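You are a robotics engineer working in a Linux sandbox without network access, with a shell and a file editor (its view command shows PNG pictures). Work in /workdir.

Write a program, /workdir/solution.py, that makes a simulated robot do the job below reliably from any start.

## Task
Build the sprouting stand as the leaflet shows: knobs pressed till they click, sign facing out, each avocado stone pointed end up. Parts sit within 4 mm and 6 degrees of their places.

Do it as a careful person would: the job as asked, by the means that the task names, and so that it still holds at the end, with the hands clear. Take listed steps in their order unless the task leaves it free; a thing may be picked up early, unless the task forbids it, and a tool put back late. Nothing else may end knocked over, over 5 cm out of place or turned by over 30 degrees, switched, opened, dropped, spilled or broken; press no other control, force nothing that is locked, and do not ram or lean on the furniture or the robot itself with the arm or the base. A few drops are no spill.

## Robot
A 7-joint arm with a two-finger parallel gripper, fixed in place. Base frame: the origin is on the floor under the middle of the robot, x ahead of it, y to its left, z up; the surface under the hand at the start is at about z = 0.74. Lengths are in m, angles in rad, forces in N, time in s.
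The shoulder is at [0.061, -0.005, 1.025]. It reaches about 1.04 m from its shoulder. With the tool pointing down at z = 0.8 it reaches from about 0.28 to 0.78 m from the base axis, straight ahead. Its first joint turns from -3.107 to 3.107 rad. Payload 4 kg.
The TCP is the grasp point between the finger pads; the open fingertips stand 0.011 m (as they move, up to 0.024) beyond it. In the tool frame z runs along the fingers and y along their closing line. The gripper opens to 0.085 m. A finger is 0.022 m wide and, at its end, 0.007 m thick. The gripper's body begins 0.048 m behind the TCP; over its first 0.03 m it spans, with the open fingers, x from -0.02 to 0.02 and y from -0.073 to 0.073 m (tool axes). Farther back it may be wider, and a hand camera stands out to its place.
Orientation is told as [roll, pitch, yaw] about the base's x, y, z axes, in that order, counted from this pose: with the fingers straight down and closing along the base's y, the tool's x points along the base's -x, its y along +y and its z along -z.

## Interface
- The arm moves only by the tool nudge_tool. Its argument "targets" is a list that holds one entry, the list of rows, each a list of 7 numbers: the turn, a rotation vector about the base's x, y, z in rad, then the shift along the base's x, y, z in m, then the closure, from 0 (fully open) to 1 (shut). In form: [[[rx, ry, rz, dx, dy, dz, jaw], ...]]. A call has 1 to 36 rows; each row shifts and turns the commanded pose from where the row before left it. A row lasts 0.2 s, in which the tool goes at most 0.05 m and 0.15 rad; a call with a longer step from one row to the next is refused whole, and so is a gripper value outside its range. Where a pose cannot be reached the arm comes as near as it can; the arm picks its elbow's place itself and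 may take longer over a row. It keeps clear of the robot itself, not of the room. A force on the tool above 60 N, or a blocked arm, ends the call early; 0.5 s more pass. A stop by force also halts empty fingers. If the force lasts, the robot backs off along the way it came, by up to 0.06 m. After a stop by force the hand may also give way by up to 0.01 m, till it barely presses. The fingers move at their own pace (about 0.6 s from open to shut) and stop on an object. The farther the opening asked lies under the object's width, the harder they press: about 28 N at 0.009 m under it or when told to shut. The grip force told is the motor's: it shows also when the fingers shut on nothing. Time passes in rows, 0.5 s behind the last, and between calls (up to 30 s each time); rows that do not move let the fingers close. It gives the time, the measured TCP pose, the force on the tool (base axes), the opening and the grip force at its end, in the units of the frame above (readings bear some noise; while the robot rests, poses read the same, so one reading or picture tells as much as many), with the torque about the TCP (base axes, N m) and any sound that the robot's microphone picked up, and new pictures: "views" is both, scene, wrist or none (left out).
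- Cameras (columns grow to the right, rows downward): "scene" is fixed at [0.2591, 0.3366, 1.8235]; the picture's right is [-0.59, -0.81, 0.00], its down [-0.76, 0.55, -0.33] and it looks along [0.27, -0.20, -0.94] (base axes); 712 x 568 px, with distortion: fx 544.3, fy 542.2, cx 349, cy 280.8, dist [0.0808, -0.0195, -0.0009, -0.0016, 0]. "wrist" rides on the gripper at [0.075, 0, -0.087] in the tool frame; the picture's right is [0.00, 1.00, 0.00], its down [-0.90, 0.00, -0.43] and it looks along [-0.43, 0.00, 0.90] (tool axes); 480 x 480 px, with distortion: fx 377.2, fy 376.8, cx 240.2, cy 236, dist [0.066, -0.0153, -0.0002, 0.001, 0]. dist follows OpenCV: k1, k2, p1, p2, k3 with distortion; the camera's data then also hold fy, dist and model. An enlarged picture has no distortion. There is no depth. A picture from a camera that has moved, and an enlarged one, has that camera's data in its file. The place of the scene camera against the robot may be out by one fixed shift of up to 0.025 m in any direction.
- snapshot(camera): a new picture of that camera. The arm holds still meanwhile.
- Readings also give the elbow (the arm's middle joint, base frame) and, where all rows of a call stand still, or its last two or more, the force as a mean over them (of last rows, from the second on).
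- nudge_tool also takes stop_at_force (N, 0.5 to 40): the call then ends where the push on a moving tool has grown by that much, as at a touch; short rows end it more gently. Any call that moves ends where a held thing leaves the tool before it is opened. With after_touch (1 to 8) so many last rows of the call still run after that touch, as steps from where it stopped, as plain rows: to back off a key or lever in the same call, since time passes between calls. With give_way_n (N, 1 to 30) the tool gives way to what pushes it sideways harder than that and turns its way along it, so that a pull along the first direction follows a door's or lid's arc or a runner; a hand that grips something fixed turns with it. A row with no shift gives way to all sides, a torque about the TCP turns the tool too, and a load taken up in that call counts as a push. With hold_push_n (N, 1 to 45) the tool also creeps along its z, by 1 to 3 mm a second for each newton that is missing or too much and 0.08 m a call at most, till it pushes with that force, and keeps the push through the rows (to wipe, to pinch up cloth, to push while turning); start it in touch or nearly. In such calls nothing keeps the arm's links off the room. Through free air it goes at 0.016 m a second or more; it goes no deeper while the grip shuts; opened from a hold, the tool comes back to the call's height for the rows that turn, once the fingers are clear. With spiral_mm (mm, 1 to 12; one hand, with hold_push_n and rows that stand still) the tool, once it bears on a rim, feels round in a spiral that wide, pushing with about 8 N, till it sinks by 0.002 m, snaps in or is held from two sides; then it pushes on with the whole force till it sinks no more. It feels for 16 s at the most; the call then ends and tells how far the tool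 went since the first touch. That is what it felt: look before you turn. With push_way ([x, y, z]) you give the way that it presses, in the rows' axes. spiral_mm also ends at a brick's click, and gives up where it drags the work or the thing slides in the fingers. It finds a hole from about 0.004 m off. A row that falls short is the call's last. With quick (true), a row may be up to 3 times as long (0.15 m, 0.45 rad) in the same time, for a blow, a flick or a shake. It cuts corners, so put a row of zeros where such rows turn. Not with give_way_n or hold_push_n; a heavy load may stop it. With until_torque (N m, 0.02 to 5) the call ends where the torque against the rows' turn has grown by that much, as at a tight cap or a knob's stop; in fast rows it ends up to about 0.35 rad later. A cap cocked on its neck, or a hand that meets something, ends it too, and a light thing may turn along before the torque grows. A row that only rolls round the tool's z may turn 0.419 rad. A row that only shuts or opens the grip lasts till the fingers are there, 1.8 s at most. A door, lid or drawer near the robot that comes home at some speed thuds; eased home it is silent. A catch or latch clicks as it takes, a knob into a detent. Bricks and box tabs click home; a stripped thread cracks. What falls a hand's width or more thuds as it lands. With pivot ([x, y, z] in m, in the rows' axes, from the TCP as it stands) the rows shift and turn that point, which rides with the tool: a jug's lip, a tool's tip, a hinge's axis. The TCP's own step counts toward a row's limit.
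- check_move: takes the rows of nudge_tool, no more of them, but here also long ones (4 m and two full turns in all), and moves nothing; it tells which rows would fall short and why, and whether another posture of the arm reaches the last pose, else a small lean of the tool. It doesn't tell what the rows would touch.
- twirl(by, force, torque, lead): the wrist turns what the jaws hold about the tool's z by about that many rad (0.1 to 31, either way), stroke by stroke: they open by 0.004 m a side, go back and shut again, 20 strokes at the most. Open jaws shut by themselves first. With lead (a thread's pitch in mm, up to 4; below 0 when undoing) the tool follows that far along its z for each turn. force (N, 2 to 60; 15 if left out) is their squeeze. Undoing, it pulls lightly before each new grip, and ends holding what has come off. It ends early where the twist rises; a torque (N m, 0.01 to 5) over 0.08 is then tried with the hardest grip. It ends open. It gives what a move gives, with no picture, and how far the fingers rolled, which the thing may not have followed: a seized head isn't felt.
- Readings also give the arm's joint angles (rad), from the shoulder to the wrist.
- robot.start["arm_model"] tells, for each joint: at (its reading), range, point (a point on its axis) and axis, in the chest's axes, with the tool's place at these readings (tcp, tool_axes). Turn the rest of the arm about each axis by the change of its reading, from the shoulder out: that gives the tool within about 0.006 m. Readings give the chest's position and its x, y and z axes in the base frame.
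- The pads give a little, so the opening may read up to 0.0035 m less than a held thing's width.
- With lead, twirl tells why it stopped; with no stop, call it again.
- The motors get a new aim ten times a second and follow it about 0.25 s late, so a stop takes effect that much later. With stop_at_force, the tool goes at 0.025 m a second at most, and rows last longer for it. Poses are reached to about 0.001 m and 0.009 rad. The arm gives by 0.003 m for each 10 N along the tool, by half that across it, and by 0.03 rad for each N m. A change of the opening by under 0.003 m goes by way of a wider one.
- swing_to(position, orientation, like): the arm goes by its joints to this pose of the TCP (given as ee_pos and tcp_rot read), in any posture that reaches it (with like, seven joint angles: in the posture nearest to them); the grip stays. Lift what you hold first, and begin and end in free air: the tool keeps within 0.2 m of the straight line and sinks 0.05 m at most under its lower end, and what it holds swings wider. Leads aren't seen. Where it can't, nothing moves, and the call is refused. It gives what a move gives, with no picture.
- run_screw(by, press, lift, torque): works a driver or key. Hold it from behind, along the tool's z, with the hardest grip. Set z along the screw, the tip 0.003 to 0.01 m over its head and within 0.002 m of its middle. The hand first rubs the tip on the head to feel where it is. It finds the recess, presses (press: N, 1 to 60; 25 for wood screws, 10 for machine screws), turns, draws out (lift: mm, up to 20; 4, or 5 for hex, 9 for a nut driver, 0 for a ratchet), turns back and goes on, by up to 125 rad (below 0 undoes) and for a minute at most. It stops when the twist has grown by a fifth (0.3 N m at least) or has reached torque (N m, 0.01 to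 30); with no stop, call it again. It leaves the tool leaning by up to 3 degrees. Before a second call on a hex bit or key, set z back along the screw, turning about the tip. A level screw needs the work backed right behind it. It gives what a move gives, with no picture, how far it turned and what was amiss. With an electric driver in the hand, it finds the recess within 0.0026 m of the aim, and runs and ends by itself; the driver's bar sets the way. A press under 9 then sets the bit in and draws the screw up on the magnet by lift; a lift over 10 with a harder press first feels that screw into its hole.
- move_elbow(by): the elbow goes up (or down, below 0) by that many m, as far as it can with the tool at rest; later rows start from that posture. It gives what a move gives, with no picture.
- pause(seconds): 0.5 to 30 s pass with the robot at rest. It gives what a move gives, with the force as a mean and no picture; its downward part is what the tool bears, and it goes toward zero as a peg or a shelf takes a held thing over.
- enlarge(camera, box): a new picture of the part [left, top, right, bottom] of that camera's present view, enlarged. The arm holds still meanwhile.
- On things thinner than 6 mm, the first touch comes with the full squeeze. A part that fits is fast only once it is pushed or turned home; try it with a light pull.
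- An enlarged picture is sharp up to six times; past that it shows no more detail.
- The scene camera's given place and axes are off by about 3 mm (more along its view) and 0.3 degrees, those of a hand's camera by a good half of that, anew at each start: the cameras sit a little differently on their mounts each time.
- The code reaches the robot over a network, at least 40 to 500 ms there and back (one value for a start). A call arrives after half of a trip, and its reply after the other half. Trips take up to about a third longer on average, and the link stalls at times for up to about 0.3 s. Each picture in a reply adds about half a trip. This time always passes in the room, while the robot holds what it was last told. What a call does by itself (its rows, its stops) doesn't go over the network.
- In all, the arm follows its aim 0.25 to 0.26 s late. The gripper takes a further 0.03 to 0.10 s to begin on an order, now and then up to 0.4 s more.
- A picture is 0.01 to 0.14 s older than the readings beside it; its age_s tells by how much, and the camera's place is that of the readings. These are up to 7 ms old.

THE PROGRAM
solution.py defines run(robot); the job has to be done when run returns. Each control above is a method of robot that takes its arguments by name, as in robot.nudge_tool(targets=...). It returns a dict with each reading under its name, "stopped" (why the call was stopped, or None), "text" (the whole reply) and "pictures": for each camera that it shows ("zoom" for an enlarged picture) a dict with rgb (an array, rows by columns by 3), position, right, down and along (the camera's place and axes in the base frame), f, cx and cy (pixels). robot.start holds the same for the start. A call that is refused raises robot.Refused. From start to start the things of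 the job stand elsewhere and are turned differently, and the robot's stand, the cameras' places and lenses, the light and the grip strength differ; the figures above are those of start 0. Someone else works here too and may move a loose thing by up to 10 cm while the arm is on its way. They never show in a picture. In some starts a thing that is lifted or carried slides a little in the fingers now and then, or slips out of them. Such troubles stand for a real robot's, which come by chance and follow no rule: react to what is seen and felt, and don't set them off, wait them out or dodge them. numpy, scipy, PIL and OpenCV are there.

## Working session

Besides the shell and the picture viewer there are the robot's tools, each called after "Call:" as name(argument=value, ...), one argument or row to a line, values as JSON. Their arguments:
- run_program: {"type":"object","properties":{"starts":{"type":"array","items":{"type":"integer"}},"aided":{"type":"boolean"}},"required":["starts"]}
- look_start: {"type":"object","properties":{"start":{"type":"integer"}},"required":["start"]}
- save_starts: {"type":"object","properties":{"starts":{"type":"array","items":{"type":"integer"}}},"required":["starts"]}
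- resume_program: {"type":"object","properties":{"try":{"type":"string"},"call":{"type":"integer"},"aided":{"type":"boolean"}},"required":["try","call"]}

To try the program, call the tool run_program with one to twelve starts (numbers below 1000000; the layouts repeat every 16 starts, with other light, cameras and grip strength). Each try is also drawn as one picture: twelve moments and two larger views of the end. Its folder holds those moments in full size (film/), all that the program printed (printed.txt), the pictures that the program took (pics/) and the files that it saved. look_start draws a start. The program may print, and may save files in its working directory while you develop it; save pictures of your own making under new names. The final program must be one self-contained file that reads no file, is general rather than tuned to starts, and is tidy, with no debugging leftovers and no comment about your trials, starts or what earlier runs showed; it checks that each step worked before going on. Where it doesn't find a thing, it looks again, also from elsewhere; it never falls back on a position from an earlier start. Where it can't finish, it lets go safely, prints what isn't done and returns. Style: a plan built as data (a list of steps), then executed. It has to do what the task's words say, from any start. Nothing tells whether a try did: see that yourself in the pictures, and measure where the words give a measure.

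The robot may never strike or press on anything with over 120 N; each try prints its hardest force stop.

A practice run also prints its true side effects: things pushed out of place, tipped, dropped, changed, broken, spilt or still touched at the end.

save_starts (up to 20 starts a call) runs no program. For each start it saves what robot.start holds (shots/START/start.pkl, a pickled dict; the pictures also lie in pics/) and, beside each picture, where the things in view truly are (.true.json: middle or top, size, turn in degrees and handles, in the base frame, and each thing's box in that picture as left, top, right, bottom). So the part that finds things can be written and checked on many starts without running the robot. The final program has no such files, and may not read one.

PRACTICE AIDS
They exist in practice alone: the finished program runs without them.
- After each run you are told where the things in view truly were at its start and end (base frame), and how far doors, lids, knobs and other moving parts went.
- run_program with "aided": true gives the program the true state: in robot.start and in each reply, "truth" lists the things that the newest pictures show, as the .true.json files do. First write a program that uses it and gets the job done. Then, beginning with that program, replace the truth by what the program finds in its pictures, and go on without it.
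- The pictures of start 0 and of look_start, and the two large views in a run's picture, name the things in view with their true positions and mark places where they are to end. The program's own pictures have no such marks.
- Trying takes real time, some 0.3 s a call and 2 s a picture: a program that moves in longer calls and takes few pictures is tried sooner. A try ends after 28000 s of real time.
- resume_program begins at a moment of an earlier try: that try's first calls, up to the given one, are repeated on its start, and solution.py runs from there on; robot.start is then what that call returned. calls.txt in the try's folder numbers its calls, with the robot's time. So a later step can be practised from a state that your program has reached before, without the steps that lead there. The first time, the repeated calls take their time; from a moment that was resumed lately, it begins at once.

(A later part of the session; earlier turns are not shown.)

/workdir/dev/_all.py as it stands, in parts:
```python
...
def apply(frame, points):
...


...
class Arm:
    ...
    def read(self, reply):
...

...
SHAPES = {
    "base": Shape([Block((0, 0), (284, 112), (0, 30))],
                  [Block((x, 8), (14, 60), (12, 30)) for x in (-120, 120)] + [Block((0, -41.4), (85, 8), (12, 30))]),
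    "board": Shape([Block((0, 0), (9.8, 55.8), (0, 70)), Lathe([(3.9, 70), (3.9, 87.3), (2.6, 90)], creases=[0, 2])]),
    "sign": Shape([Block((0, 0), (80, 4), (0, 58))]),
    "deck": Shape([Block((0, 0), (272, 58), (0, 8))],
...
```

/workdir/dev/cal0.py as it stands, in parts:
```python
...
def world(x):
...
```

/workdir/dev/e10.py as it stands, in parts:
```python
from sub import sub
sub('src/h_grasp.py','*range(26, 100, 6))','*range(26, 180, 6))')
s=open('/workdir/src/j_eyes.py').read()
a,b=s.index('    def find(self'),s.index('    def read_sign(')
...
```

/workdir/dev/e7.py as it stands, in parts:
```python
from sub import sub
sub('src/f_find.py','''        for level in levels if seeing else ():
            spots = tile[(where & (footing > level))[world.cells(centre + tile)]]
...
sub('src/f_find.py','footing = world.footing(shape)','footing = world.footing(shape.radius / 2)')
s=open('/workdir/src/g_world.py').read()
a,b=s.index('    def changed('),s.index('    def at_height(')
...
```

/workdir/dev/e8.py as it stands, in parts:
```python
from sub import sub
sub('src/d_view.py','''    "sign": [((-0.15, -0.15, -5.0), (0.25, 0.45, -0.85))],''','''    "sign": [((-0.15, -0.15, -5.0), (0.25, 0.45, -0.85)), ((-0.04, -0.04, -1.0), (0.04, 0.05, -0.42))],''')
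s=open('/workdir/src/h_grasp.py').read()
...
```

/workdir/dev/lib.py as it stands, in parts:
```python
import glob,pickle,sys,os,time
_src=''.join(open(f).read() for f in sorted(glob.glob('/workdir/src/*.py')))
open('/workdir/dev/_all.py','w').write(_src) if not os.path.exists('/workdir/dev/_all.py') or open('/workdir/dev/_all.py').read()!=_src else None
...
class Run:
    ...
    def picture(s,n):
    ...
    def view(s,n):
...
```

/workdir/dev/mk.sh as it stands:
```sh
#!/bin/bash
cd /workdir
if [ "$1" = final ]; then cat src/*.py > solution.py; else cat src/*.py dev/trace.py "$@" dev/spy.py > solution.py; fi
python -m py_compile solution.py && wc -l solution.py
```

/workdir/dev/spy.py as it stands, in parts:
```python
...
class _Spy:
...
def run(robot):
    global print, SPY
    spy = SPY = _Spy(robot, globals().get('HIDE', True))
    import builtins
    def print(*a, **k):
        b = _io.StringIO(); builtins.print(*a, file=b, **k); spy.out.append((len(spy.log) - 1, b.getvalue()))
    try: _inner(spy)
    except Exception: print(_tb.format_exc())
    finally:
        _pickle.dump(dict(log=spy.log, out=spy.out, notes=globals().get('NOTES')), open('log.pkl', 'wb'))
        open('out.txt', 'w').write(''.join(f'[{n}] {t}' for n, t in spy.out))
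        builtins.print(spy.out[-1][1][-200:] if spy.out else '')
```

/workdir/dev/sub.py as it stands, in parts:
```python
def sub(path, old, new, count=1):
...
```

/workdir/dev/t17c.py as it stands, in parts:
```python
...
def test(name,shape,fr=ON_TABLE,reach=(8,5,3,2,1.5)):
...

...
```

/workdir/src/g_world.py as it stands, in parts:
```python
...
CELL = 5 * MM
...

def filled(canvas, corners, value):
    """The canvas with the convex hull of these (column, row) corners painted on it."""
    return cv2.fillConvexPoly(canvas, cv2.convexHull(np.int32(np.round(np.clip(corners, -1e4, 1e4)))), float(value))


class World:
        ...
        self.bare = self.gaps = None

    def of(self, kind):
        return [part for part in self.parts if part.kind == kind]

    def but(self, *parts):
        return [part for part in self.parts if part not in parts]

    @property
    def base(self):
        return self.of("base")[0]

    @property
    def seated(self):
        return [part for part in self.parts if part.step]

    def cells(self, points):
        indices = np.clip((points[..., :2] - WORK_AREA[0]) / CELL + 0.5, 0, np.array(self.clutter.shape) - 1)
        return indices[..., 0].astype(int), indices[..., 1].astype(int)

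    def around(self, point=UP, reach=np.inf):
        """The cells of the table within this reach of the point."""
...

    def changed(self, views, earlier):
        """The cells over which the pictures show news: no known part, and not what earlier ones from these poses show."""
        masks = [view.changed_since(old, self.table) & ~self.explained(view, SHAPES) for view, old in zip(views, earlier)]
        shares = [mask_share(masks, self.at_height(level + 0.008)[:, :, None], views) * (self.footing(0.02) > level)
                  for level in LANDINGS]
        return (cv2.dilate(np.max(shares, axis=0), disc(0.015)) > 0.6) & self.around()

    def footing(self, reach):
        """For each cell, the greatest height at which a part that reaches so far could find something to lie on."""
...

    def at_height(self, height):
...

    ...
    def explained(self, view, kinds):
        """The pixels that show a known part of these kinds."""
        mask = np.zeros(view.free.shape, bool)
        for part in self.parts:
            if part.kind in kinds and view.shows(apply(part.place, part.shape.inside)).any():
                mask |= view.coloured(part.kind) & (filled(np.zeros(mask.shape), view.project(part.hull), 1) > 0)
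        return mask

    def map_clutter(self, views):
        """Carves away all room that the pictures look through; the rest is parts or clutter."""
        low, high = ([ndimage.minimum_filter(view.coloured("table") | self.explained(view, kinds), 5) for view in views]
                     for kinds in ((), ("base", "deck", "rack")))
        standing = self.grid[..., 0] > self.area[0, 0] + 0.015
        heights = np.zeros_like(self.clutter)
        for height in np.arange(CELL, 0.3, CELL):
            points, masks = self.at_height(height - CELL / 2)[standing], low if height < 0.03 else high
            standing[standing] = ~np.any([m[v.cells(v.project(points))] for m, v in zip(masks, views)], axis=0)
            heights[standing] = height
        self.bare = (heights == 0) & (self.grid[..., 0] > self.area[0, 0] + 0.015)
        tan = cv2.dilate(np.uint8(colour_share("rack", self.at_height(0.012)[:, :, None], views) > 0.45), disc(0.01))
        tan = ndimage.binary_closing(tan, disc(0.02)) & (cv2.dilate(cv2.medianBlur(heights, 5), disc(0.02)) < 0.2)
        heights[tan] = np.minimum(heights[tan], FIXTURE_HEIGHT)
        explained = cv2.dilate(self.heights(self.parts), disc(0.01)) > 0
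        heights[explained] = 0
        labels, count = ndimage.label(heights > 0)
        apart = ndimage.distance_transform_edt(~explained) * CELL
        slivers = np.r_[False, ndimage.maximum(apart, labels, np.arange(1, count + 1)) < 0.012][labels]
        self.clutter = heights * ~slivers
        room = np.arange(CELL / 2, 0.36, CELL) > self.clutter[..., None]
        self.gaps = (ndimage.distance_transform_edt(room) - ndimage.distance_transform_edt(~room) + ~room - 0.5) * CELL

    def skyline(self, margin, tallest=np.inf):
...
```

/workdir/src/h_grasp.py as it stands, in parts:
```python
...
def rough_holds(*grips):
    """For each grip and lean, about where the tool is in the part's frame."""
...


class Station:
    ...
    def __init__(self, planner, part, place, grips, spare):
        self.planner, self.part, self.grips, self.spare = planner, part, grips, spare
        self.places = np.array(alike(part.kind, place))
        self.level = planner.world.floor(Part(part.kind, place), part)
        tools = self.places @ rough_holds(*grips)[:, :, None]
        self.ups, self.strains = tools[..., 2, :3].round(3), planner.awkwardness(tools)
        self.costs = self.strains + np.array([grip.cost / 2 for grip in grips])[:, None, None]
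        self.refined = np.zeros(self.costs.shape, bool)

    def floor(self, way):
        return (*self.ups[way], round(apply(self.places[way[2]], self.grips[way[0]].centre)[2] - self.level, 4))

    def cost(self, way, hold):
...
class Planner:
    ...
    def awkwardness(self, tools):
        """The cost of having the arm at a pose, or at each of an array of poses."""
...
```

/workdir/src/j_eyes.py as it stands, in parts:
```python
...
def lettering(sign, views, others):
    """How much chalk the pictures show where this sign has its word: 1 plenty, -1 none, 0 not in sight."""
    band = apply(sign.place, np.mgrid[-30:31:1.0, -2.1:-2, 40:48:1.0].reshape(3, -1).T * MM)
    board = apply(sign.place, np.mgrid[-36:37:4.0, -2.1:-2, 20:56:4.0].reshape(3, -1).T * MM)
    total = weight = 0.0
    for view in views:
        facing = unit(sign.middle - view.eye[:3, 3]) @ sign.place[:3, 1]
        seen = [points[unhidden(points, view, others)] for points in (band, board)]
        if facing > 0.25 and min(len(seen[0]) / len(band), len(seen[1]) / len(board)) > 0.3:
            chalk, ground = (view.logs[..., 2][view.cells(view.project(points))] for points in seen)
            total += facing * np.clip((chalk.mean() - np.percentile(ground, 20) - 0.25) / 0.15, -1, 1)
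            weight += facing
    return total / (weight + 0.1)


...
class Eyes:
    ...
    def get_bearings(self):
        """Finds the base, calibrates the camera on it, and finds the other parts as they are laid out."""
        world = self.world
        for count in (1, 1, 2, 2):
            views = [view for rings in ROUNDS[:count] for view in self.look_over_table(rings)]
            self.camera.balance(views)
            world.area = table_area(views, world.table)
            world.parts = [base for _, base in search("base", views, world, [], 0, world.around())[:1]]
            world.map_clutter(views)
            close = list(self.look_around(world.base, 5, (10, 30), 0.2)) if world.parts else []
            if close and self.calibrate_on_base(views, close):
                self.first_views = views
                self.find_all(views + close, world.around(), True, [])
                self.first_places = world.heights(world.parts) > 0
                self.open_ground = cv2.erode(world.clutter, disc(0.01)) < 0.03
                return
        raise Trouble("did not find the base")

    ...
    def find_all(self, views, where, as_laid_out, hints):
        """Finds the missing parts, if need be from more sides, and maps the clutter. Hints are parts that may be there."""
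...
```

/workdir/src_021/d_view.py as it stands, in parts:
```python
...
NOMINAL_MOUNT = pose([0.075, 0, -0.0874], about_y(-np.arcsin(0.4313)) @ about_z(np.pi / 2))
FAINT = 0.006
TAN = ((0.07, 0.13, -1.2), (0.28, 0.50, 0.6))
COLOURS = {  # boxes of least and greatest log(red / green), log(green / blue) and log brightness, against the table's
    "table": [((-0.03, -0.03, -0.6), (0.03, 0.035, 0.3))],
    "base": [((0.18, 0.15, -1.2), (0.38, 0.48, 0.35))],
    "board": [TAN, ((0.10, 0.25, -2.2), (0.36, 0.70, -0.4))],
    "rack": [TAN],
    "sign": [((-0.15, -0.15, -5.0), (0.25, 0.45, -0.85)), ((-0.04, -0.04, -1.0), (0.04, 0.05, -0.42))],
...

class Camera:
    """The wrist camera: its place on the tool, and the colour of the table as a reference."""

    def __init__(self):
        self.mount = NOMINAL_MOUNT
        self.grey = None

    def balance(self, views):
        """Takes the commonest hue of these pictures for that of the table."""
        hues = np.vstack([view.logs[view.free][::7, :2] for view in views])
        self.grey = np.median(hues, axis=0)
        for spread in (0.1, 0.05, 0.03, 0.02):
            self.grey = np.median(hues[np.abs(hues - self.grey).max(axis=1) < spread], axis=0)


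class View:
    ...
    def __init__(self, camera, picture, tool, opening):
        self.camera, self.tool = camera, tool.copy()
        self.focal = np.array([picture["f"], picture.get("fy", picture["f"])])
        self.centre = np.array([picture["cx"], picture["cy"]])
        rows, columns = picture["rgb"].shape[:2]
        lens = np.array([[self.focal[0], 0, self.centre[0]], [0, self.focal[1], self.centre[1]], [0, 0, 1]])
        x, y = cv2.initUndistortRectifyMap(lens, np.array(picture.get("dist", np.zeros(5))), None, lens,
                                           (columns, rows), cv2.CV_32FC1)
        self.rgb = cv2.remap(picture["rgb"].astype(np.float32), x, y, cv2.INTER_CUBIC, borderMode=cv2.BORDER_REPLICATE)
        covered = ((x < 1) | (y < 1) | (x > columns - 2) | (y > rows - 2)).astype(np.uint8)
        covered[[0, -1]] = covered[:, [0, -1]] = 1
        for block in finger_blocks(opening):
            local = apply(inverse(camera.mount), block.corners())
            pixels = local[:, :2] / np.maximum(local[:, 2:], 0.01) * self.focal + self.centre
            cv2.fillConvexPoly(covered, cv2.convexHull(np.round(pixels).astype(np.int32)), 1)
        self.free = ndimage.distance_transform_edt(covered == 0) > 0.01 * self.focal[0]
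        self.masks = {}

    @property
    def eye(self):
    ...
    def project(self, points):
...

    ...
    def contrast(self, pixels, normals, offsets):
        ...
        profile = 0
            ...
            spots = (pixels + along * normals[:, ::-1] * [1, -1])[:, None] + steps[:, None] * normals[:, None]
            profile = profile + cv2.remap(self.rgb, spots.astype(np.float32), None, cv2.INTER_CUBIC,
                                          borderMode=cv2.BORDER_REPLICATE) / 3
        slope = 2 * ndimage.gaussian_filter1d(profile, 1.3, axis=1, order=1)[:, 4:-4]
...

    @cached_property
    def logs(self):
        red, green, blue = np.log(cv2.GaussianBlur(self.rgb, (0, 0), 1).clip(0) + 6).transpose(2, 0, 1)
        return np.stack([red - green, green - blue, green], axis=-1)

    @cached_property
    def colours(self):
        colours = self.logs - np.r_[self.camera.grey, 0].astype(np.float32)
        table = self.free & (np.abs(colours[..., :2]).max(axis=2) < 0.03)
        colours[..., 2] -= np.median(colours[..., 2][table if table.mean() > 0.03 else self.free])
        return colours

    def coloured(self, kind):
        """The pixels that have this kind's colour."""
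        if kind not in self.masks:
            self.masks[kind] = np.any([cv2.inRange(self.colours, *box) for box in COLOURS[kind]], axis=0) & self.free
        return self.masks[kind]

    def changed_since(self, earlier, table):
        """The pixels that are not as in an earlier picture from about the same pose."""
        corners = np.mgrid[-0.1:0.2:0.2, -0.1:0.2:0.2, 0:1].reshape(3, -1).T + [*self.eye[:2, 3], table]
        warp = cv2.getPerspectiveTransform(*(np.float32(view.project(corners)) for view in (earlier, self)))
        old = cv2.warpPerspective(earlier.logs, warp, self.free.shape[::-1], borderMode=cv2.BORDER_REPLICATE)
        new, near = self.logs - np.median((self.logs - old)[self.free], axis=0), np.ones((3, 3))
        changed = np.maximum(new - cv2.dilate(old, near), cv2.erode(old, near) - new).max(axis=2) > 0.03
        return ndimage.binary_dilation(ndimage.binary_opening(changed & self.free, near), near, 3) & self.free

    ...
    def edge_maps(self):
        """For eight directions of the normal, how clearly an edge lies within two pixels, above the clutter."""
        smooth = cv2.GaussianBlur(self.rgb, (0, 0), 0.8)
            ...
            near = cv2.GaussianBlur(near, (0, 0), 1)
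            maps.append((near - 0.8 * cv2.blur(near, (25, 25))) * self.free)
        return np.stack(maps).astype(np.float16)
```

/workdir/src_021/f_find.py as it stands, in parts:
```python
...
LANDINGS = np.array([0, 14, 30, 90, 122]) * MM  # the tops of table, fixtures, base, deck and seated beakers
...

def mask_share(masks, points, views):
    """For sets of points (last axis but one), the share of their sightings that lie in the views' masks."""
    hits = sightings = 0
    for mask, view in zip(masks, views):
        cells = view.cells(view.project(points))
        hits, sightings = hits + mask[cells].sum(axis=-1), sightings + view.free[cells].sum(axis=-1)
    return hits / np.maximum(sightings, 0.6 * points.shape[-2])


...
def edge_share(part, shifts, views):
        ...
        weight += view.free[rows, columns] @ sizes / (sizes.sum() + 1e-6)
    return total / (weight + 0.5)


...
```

```bash
cd /workdir/dev; export OMP_NUM_THREADS=1 OPENBLAS_NUM_THREADS=1; grep -n "\.rgb\|\.logs\|\.colours\|edge_maps\|\.masks\|\.ups" ../src/*.py | cut -c1-140; cat > ed.py <<'E'
from sub import sub
f='src/d_view.py'
sub(f,'''        self.rgb = cv2.remap(picture["rgb"].astype(np.float32), x, y, cv2.INTER_CUBIC, borderMode=cv2.BORDER_REPLICATE)
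''','''        self.levels = cv2.remap(picture["rgb"] * np.uint16(FINE), x, y, cv2.INTER_CUBIC, borderMode=cv2.BORDER_REPLICATE)
''')
sub(f,'FAINT = 0.006\n','FAINT = 0.006  # the contrast of an edge that only just shows\nFINE = 256  # steps per grey level in which pictures are kept\n')
sub(f,'''        self.masks = {}

''','''
    @property
    def rgb(self):
        return self.levels / np.float32(FINE)

''')
sub(f,'''cv2.remap(self.rgb, spots.astype(np.float32), None, cv2.INTER_CUBIC,
                                          borderMode=cv2.BORDER_REPLICATE) / 3''','''cv2.remap(self.levels, spots.astype(np.float32), None, cv2.INTER_CUBIC,
                                          borderMode=cv2.BORDER_REPLICATE) / np.float32(3 * FINE)''')
s=open('/workdir/'+f).read()
a=s.index('    @cached_property\n    def logs'); b=s.index('    def changed_since')
sub(f,s[a:b],'''    def logs(self):
        red, green, blue = np.log(cv2.GaussianBlur(self.rgb, (0, 0), 1) + 6).transpose(2, 0, 1)
        return np.stack([red - green, green - blue, green], axis=-1)

    @cached_property
    def coloured(self):
        """For each kind, the pixels that have its colour."""
        colours = self.logs() - np.r_[self.camera.grey, 0].astype(np.float32)
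        table = self.free & (np.abs(colours[..., :2]).max(axis=2) < 0.03)
        colours[..., 2] -= np.median(colours[..., 2][table if table.mean() > 0.03 else self.free])
        return {kind: np.any([cv2.inRange(colours, *box) for box in boxes], axis=0) & self.free
                for kind, boxes in COLOURS.items()}

    def shed(self):
        """Frees the memory of all that can be worked out again."""
        for name in ("coloured", "edge_maps"):
            vars(self).pop(name, None)
        return self

''')
sub(f,'view.logs[view.free][::7, :2]','view.logs()[view.free][::7, :2].copy()')
sub(f,'cv2.warpPerspective(earlier.logs, warp','cv2.warpPerspective(earlier.logs(), warp')
sub(f,'''        new, near = self.logs - np.median((self.logs - old)[self.free], axis=0), np.ones((3, 3))
''','''        new, near = self.logs(), np.ones((3, 3))
        new -= np.median((new - old)[self.free], axis=0)
''')
sub(f,'how clearly an edge lies within two pixels, above the clutter."""','how clearly an edge lies within two pixels, above the clutter, in %."""')
sub(f,'''            maps.append((near - 0.8 * cv2.blur(near, (25, 25))) * self.free)
        return np.stack(maps).astype(np.float16)''','''            maps.append(np.int8(np.round(100 * (near - 0.8 * cv2.blur(near, (25, 25))) * self.free)))
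        return np.stack(maps)''')
sub('src/f_find.py','return total / (weight + 0.5)','return total / (weight + 0.5) / 100')
import re,glob
for g in glob.glob('/workdir/src/*.py'):
    t=open(g).read(); u=re.sub(r'\.coloured\(([^()]*)\)',r'.coloured[\1]',t); open(g,'w').write(u)
sub('src/j_eyes.py','''            chalk, ground = (view.logs[..., 2][view.cells(view.project(points))] for points in seen)''','''            chalk, ground = (view.logs()[view.cells(view.project(points))][:, 2] for points in seen)''')
sub('src/j_eyes.py','''                self.first_views = views
                self.find_all(views + close, world.around(), True, [])
''','''                self.find_all(views + close, world.around(), True, [])
                self.first_views = [view.shed() for view in views]
''')
f='src/g_world.py'
sub(f,'''def filled(''','''def depths(room):
    """For each voxel of the room, how many voxels away the nearest one is that is not of it."""
    flat = np.array([cv2.distanceTransform(np.uint8(layer), cv2.DIST_L2, cv2.DIST_MASK_PRECISE).clip(0, 100) ** 2
                     for layer in room])
    return np.array([np.sqrt(reduce(np.minimum, (layer + (index - level) ** 2 for index, layer in enumerate(flat))))
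                     for level in range(len(room))])


def filled(''')
sub(f,'''        room = np.arange(CELL / 2, 0.36, CELL) > self.clutter[..., None]
        self.gaps = (ndimage.distance_transform_edt(room) - ndimage.distance_transform_edt(~room) + ~room - 0.5) * CELL
''','''        room = np.arange(CELL / 2, 0.36, CELL)[:, None, None] > self.clutter
        self.gaps = ((depths(room) - depths(~room) + ~room - 0.5) * CELL).transpose(1, 2, 0)
''')
f='src/h_grasp.py'
sub(f,'''        tools = self.places @ rough_holds(*grips)[:, :, None]
        self.ups, self.strains = tools[..., 2, :3].round(3), planner.awkwardness(tools)
        self.costs = self.strains + np.array([grip.cost / 2 for grip in grips])[:, None, None]
''','''        self.holds = rough_holds(*grips)
        self.strains = np.float32([planner.awkwardness(self.places @ holds[:, None]) for holds in self.holds])
        self.costs = self.strains + np.float32([grip.cost / 2 for grip in grips])[:, None, None]
''')
sub(f,'''        return (*self.ups[way], round(apply(self.places[way[2]], self.grips[way[0]].centre)[2] - self.level, 4))
''','''        place = self.places[way[2]]
        normal = (place @ self.holds[way[:2]])[2, :3]
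        return (*normal.round(3), round(apply(place, self.grips[way[0]].centre)[2] - self.level, 4))
''')
E
python ed.py; python - <<'E'
from lib import *
import resource
print(np.__version__)
h=np.zeros((174,248),np.float32); h[50:80,50:90]=.1; h[100:103,30:200]=.014; h[150:]=.3
room=np.arange(CELL / 2, 0.36, CELL)[:, None, None] > h
t=time.time(); g=(depths(room) - depths(~room) + ~room - 0.5) * CELL; print(time.time()-t,g.dtype,resource.getrusage(0).ru_maxrss//1024)
t=time.time(); o=(ndimage.distance_transform_edt(room) - ndimage.distance_transform_edt(~room) + ~room - 0.5) * CELL; print(time.time()-t,np.abs(g-o)[o<.45].max())
E
(timeout 500 python -u replay.py 025_start82 > /tmp/a.txt 2>&1 &  timeout 500 python -u replay.py 025_start79 > /tmp/b.txt 2>&1; wait); cat /tmp/a.txt /tmp/b.txt
```

```text
../src/d_view.py:31:        hues = np.vstack([view.logs[view.free][::7, :2] for view in views])
../src/d_view.py:48:        self.rgb = cv2.remap(picture["rgb"].astype(np.float32), x, y, cv2.INTER_CUBIC, borderMode=cv2.BORDER_REPLICATE)
../src/d_view.py:56:        self.masks = {}
../src/d_view.py:86:            profile = profile + cv2.remap(self.rgb, spots.astype(np.float32), None, cv2.INTER_CUBIC,
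../src/d_view.py:93:        red, green, blue = np.log(cv2.GaussianBlur(self.rgb, (0, 0), 1).clip(0) + 6).transpose(2, 0, 1)
../src/d_view.py:98:        colours = self.logs - np.r_[self.camera.grey, 0].astype(np.float32)
../src/d_view.py:105:        if kind not in self.masks:
../src/d_view.py:106:            self.masks[kind] = np.any([cv2.inRange(self.colours, *box) for box in COLOURS[kind]], axis=0) & self.free
../src/d_view.py:107:        return self.masks[kind]
../src/d_view.py:113:        old = cv2.warpPerspective(earlier.logs, warp, self.free.shape[::-1], borderMode=cv2.BORDER_REPLICATE)
../src/d_view.py:114:        new, near = self.logs - np.median((self.logs - old)[self.free], axis=0), np.ones((3, 3))
../src/d_view.py:119:    def edge_maps(self):
../src/d_view.py:121:        smooth = cv2.GaussianBlur(self.rgb, (0, 0), 0.8)
../src/d_view.py:123:        level = np.linalg.norm(cv2.GaussianBlur(self.rgb, (0, 0), 2), axis=2) + 60
../src/f_find.py:61:        total += view.edge_maps[bins, rows, columns] @ sizes / (sizes.sum() + 1e-6)
../src/h_grasp.py:129:        self.ups, self.strains = tools[..., 2, :3].round(3), planner.awkwardness(tools)
../src/h_grasp.py:134:        return (*self.ups[way], round(apply(self.places[way[2]], self.grips[way[0]].centre)[2] - self.level, 4))
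../src/j_eyes.py:32:            chalk, ground = (view.logs[..., 2][view.cells(view.project(points))] for points in seen)
2.3.5
1.1400690078735352 float32 136
5.0071446895599365 5.760941640398087e-08
start 96
[1] peak 97 now 97 cpu 1 | [17] peak 124 now 115 cpu 1 | [25] peak 222 now 202 cpu 16 | [45] peak 265 now 241 cpu 32 | sign: the part left the fingers
move differs at 253 0.028
calls 253 of 514 worst diff 0.0276 peak 267 now 150 cpu 107
start 97
[1] peak 98 now 98 cpu 1 | [17] peak 125 now 116 cpu 1 | [25] peak 223 now 203 cpu 18 | [37] peak 266 now 242 cpu 35 | move differs at 121 1.548
calls 121 of 551 worst diff 1.5483 peak 268 now 160 cpu 81
```

```bash
cd /workdir/dev; export OMP_NUM_THREADS=1 OPENBLAS_NUM_THREADS=1; cat > ed.py <<'E'
from sub import sub
f='src/d_view.py'
sub(f,'''    def coloured(self):
        """For each kind, the pixels that have its colour."""''','''    def palette(self):
        """For each pixel, the bits of the kinds whose colour it has."""''')
sub(f,'''        return {kind: np.any([cv2.inRange(colours, *box) for box in boxes], axis=0) & self.free
                for kind, boxes in COLOURS.items()}
''','''        return sum(np.any([cv2.inRange(colours, *box) for box in boxes], axis=0) * self.free * BITS[kind]
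                   for kind, boxes in COLOURS.items())

    def coloured(self, kind, cells=...):
        """Which of these cells, or of all pixels, have this kind's colour."""
        return self.palette[cells] & BITS[kind] > 0
''')
sub(f,'("coloured", "edge_maps")','("palette", "edge_maps")')
sub(f,'''}


class Camera''','''}
BITS = {kind: np.uint16(1 << index) for index, kind in enumerate(COLOURS)}


class Camera''')
f='src/f_find.py'
sub(f,'''def mask_share(masks, points, views):
    """For sets of points (last axis but one), the share of their sightings that lie in the views' masks."""
    hits = sightings = 0
    for mask, view in zip(masks, views):
        cells = view.cells(view.project(points))
        hits, sightings = hits + mask[cells].sum(axis=-1), sightings + view.free[cells].sum(axis=-1)
''','''def sighted_share(test, points, views):
    """For sets of points (last axis but one), the share of their sightings that pass test(view, cells)."""
    hits = sightings = 0
    for view in views:
        cells = view.cells(view.project(points))
        hits, sightings = hits + test(view, cells).sum(axis=-1), sightings + view.free[cells].sum(axis=-1)
''')
sub(f,'return mask_share([view.coloured[kind] for view in views], points, views)','return sighted_share(lambda view, cells: view.coloured(kind, cells), points, views)')
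sub(f,'view.coloured[part.kind][view.cells(view.project(points))][unhidden','view.coloured(part.kind, view.cells(view.project(points)))[unhidden')
f='src/g_world.py'
sub(f,'''        masks = [view.changed_since(old, self.table) & ~self.explained(view, SHAPES) for view, old in zip(views, earlier)]
        shares = [mask_share(masks, self.at_height(level + 0.008)[:, :, None], views) * (self.footing(0.02) > level)
                  for level in LANDINGS]
''','''        news = {view: view.changed_since(old, self.table) & ~self.explained(view, SHAPES) for view, old in zip(views, earlier)}
        shares = [sighted_share(lambda view, cells: news[view][cells], self.at_height(level + 0.008)[:, :, None], news)
                  * (self.footing(0.02) > level) for level in LANDINGS]
''')
sub(f,'view.coloured[part.kind]','view.coloured(part.kind)')
sub(f,'view.coloured["table"]','view.coloured("table")')
sub(f,'''    flat = np.array([cv2.distanceTransform(np.uint8(layer), cv2.DIST_L2, cv2.DIST_MASK_PRECISE).clip(0, 100) ** 2
                     for layer in room])
    return np.array([np.sqrt(reduce(np.minimum, (layer + (index - level) ** 2 for index, layer in enumerate(flat))))
                     for level in range(len(room))])
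''','''    squares = np.full(room.shape, np.inf, np.float32)
    for level, layer in enumerate(room):
        flat = cv2.distanceTransform(np.uint8(layer), cv2.DIST_L2, cv2.DIST_MASK_PRECISE).clip(0, 100) ** 2
        for other, least in enumerate(squares):
            np.minimum(least, flat + (other - level) ** 2, out=least)
    return np.sqrt(squares, out=squares)
''')
E
python ed.py; grep -n "coloured\[\|mask_share" ../src/*.py
(timeout 500 python -u replay.py 025_start82 > /tmp/a.txt 2>&1 &  timeout 500 python -u replay.py 025_start72 > /tmp/b.txt 2>&1; wait); cat /tmp/a.txt /tmp/b.txt
python - <<'E'
s=open('/workdir/dev/spy.py').read()
s=s.replace("builtins.print(spy.out[-1][1][-200:] if spy.out else '')","import resource; builtins.print((spy.out[-1][1][-200:].strip() if spy.out else ''),resource.getrusage(0).ru_maxrss//1024,'MB')")
open('/workdir/dev/spy.py','w').write(s)
E
```

```text
start 96
[1] peak 97 now 97 cpu 1 | [17] peak 124 now 115 cpu 1 | [25] peak 185 now 185 cpu 17 | [60] peak 221 now 221 cpu 64 | sign: the part left the fingers
move differs at 253 0.028
calls 253 of 514 worst diff 0.0276 peak 222 now 173 cpu 103
start 96
[1] peak 97 now 97 cpu 1 | [17] peak 124 now 115 cpu 1 | [25] peak 186 now 186 cpu 17 | [65] peak 223 now 223 cpu 180 | left collar: the part left the fingers
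The stand is built.
calls 511 of 511 worst diff 0.0035 peak 223 now 161 cpu 296
```

```bash
cd /workdir; sed -i 's/picture\["rgb"\] \* np.uint16(FINE)/np.uint16(picture["rgb"]) * FINE/' src/d_view.py; grep -n "FINE" src/d_view.py | cut -c1-130; dev/mk.sh
```

```text
7:FINE = 256  # steps per grey level in which pictures are kept
50:        self.levels = cv2.remap(np.uint16(picture["rgb"]) * FINE, x, y, cv2.INTER_CUBIC, borderMode=cv2.BORDER_REPLICATE)
61:        return self.levels / np.float32(FINE)
92:                                          borderMode=cv2.BORDER_REPLICATE) / np.float32(3 * FINE)
2056 solution.py
```

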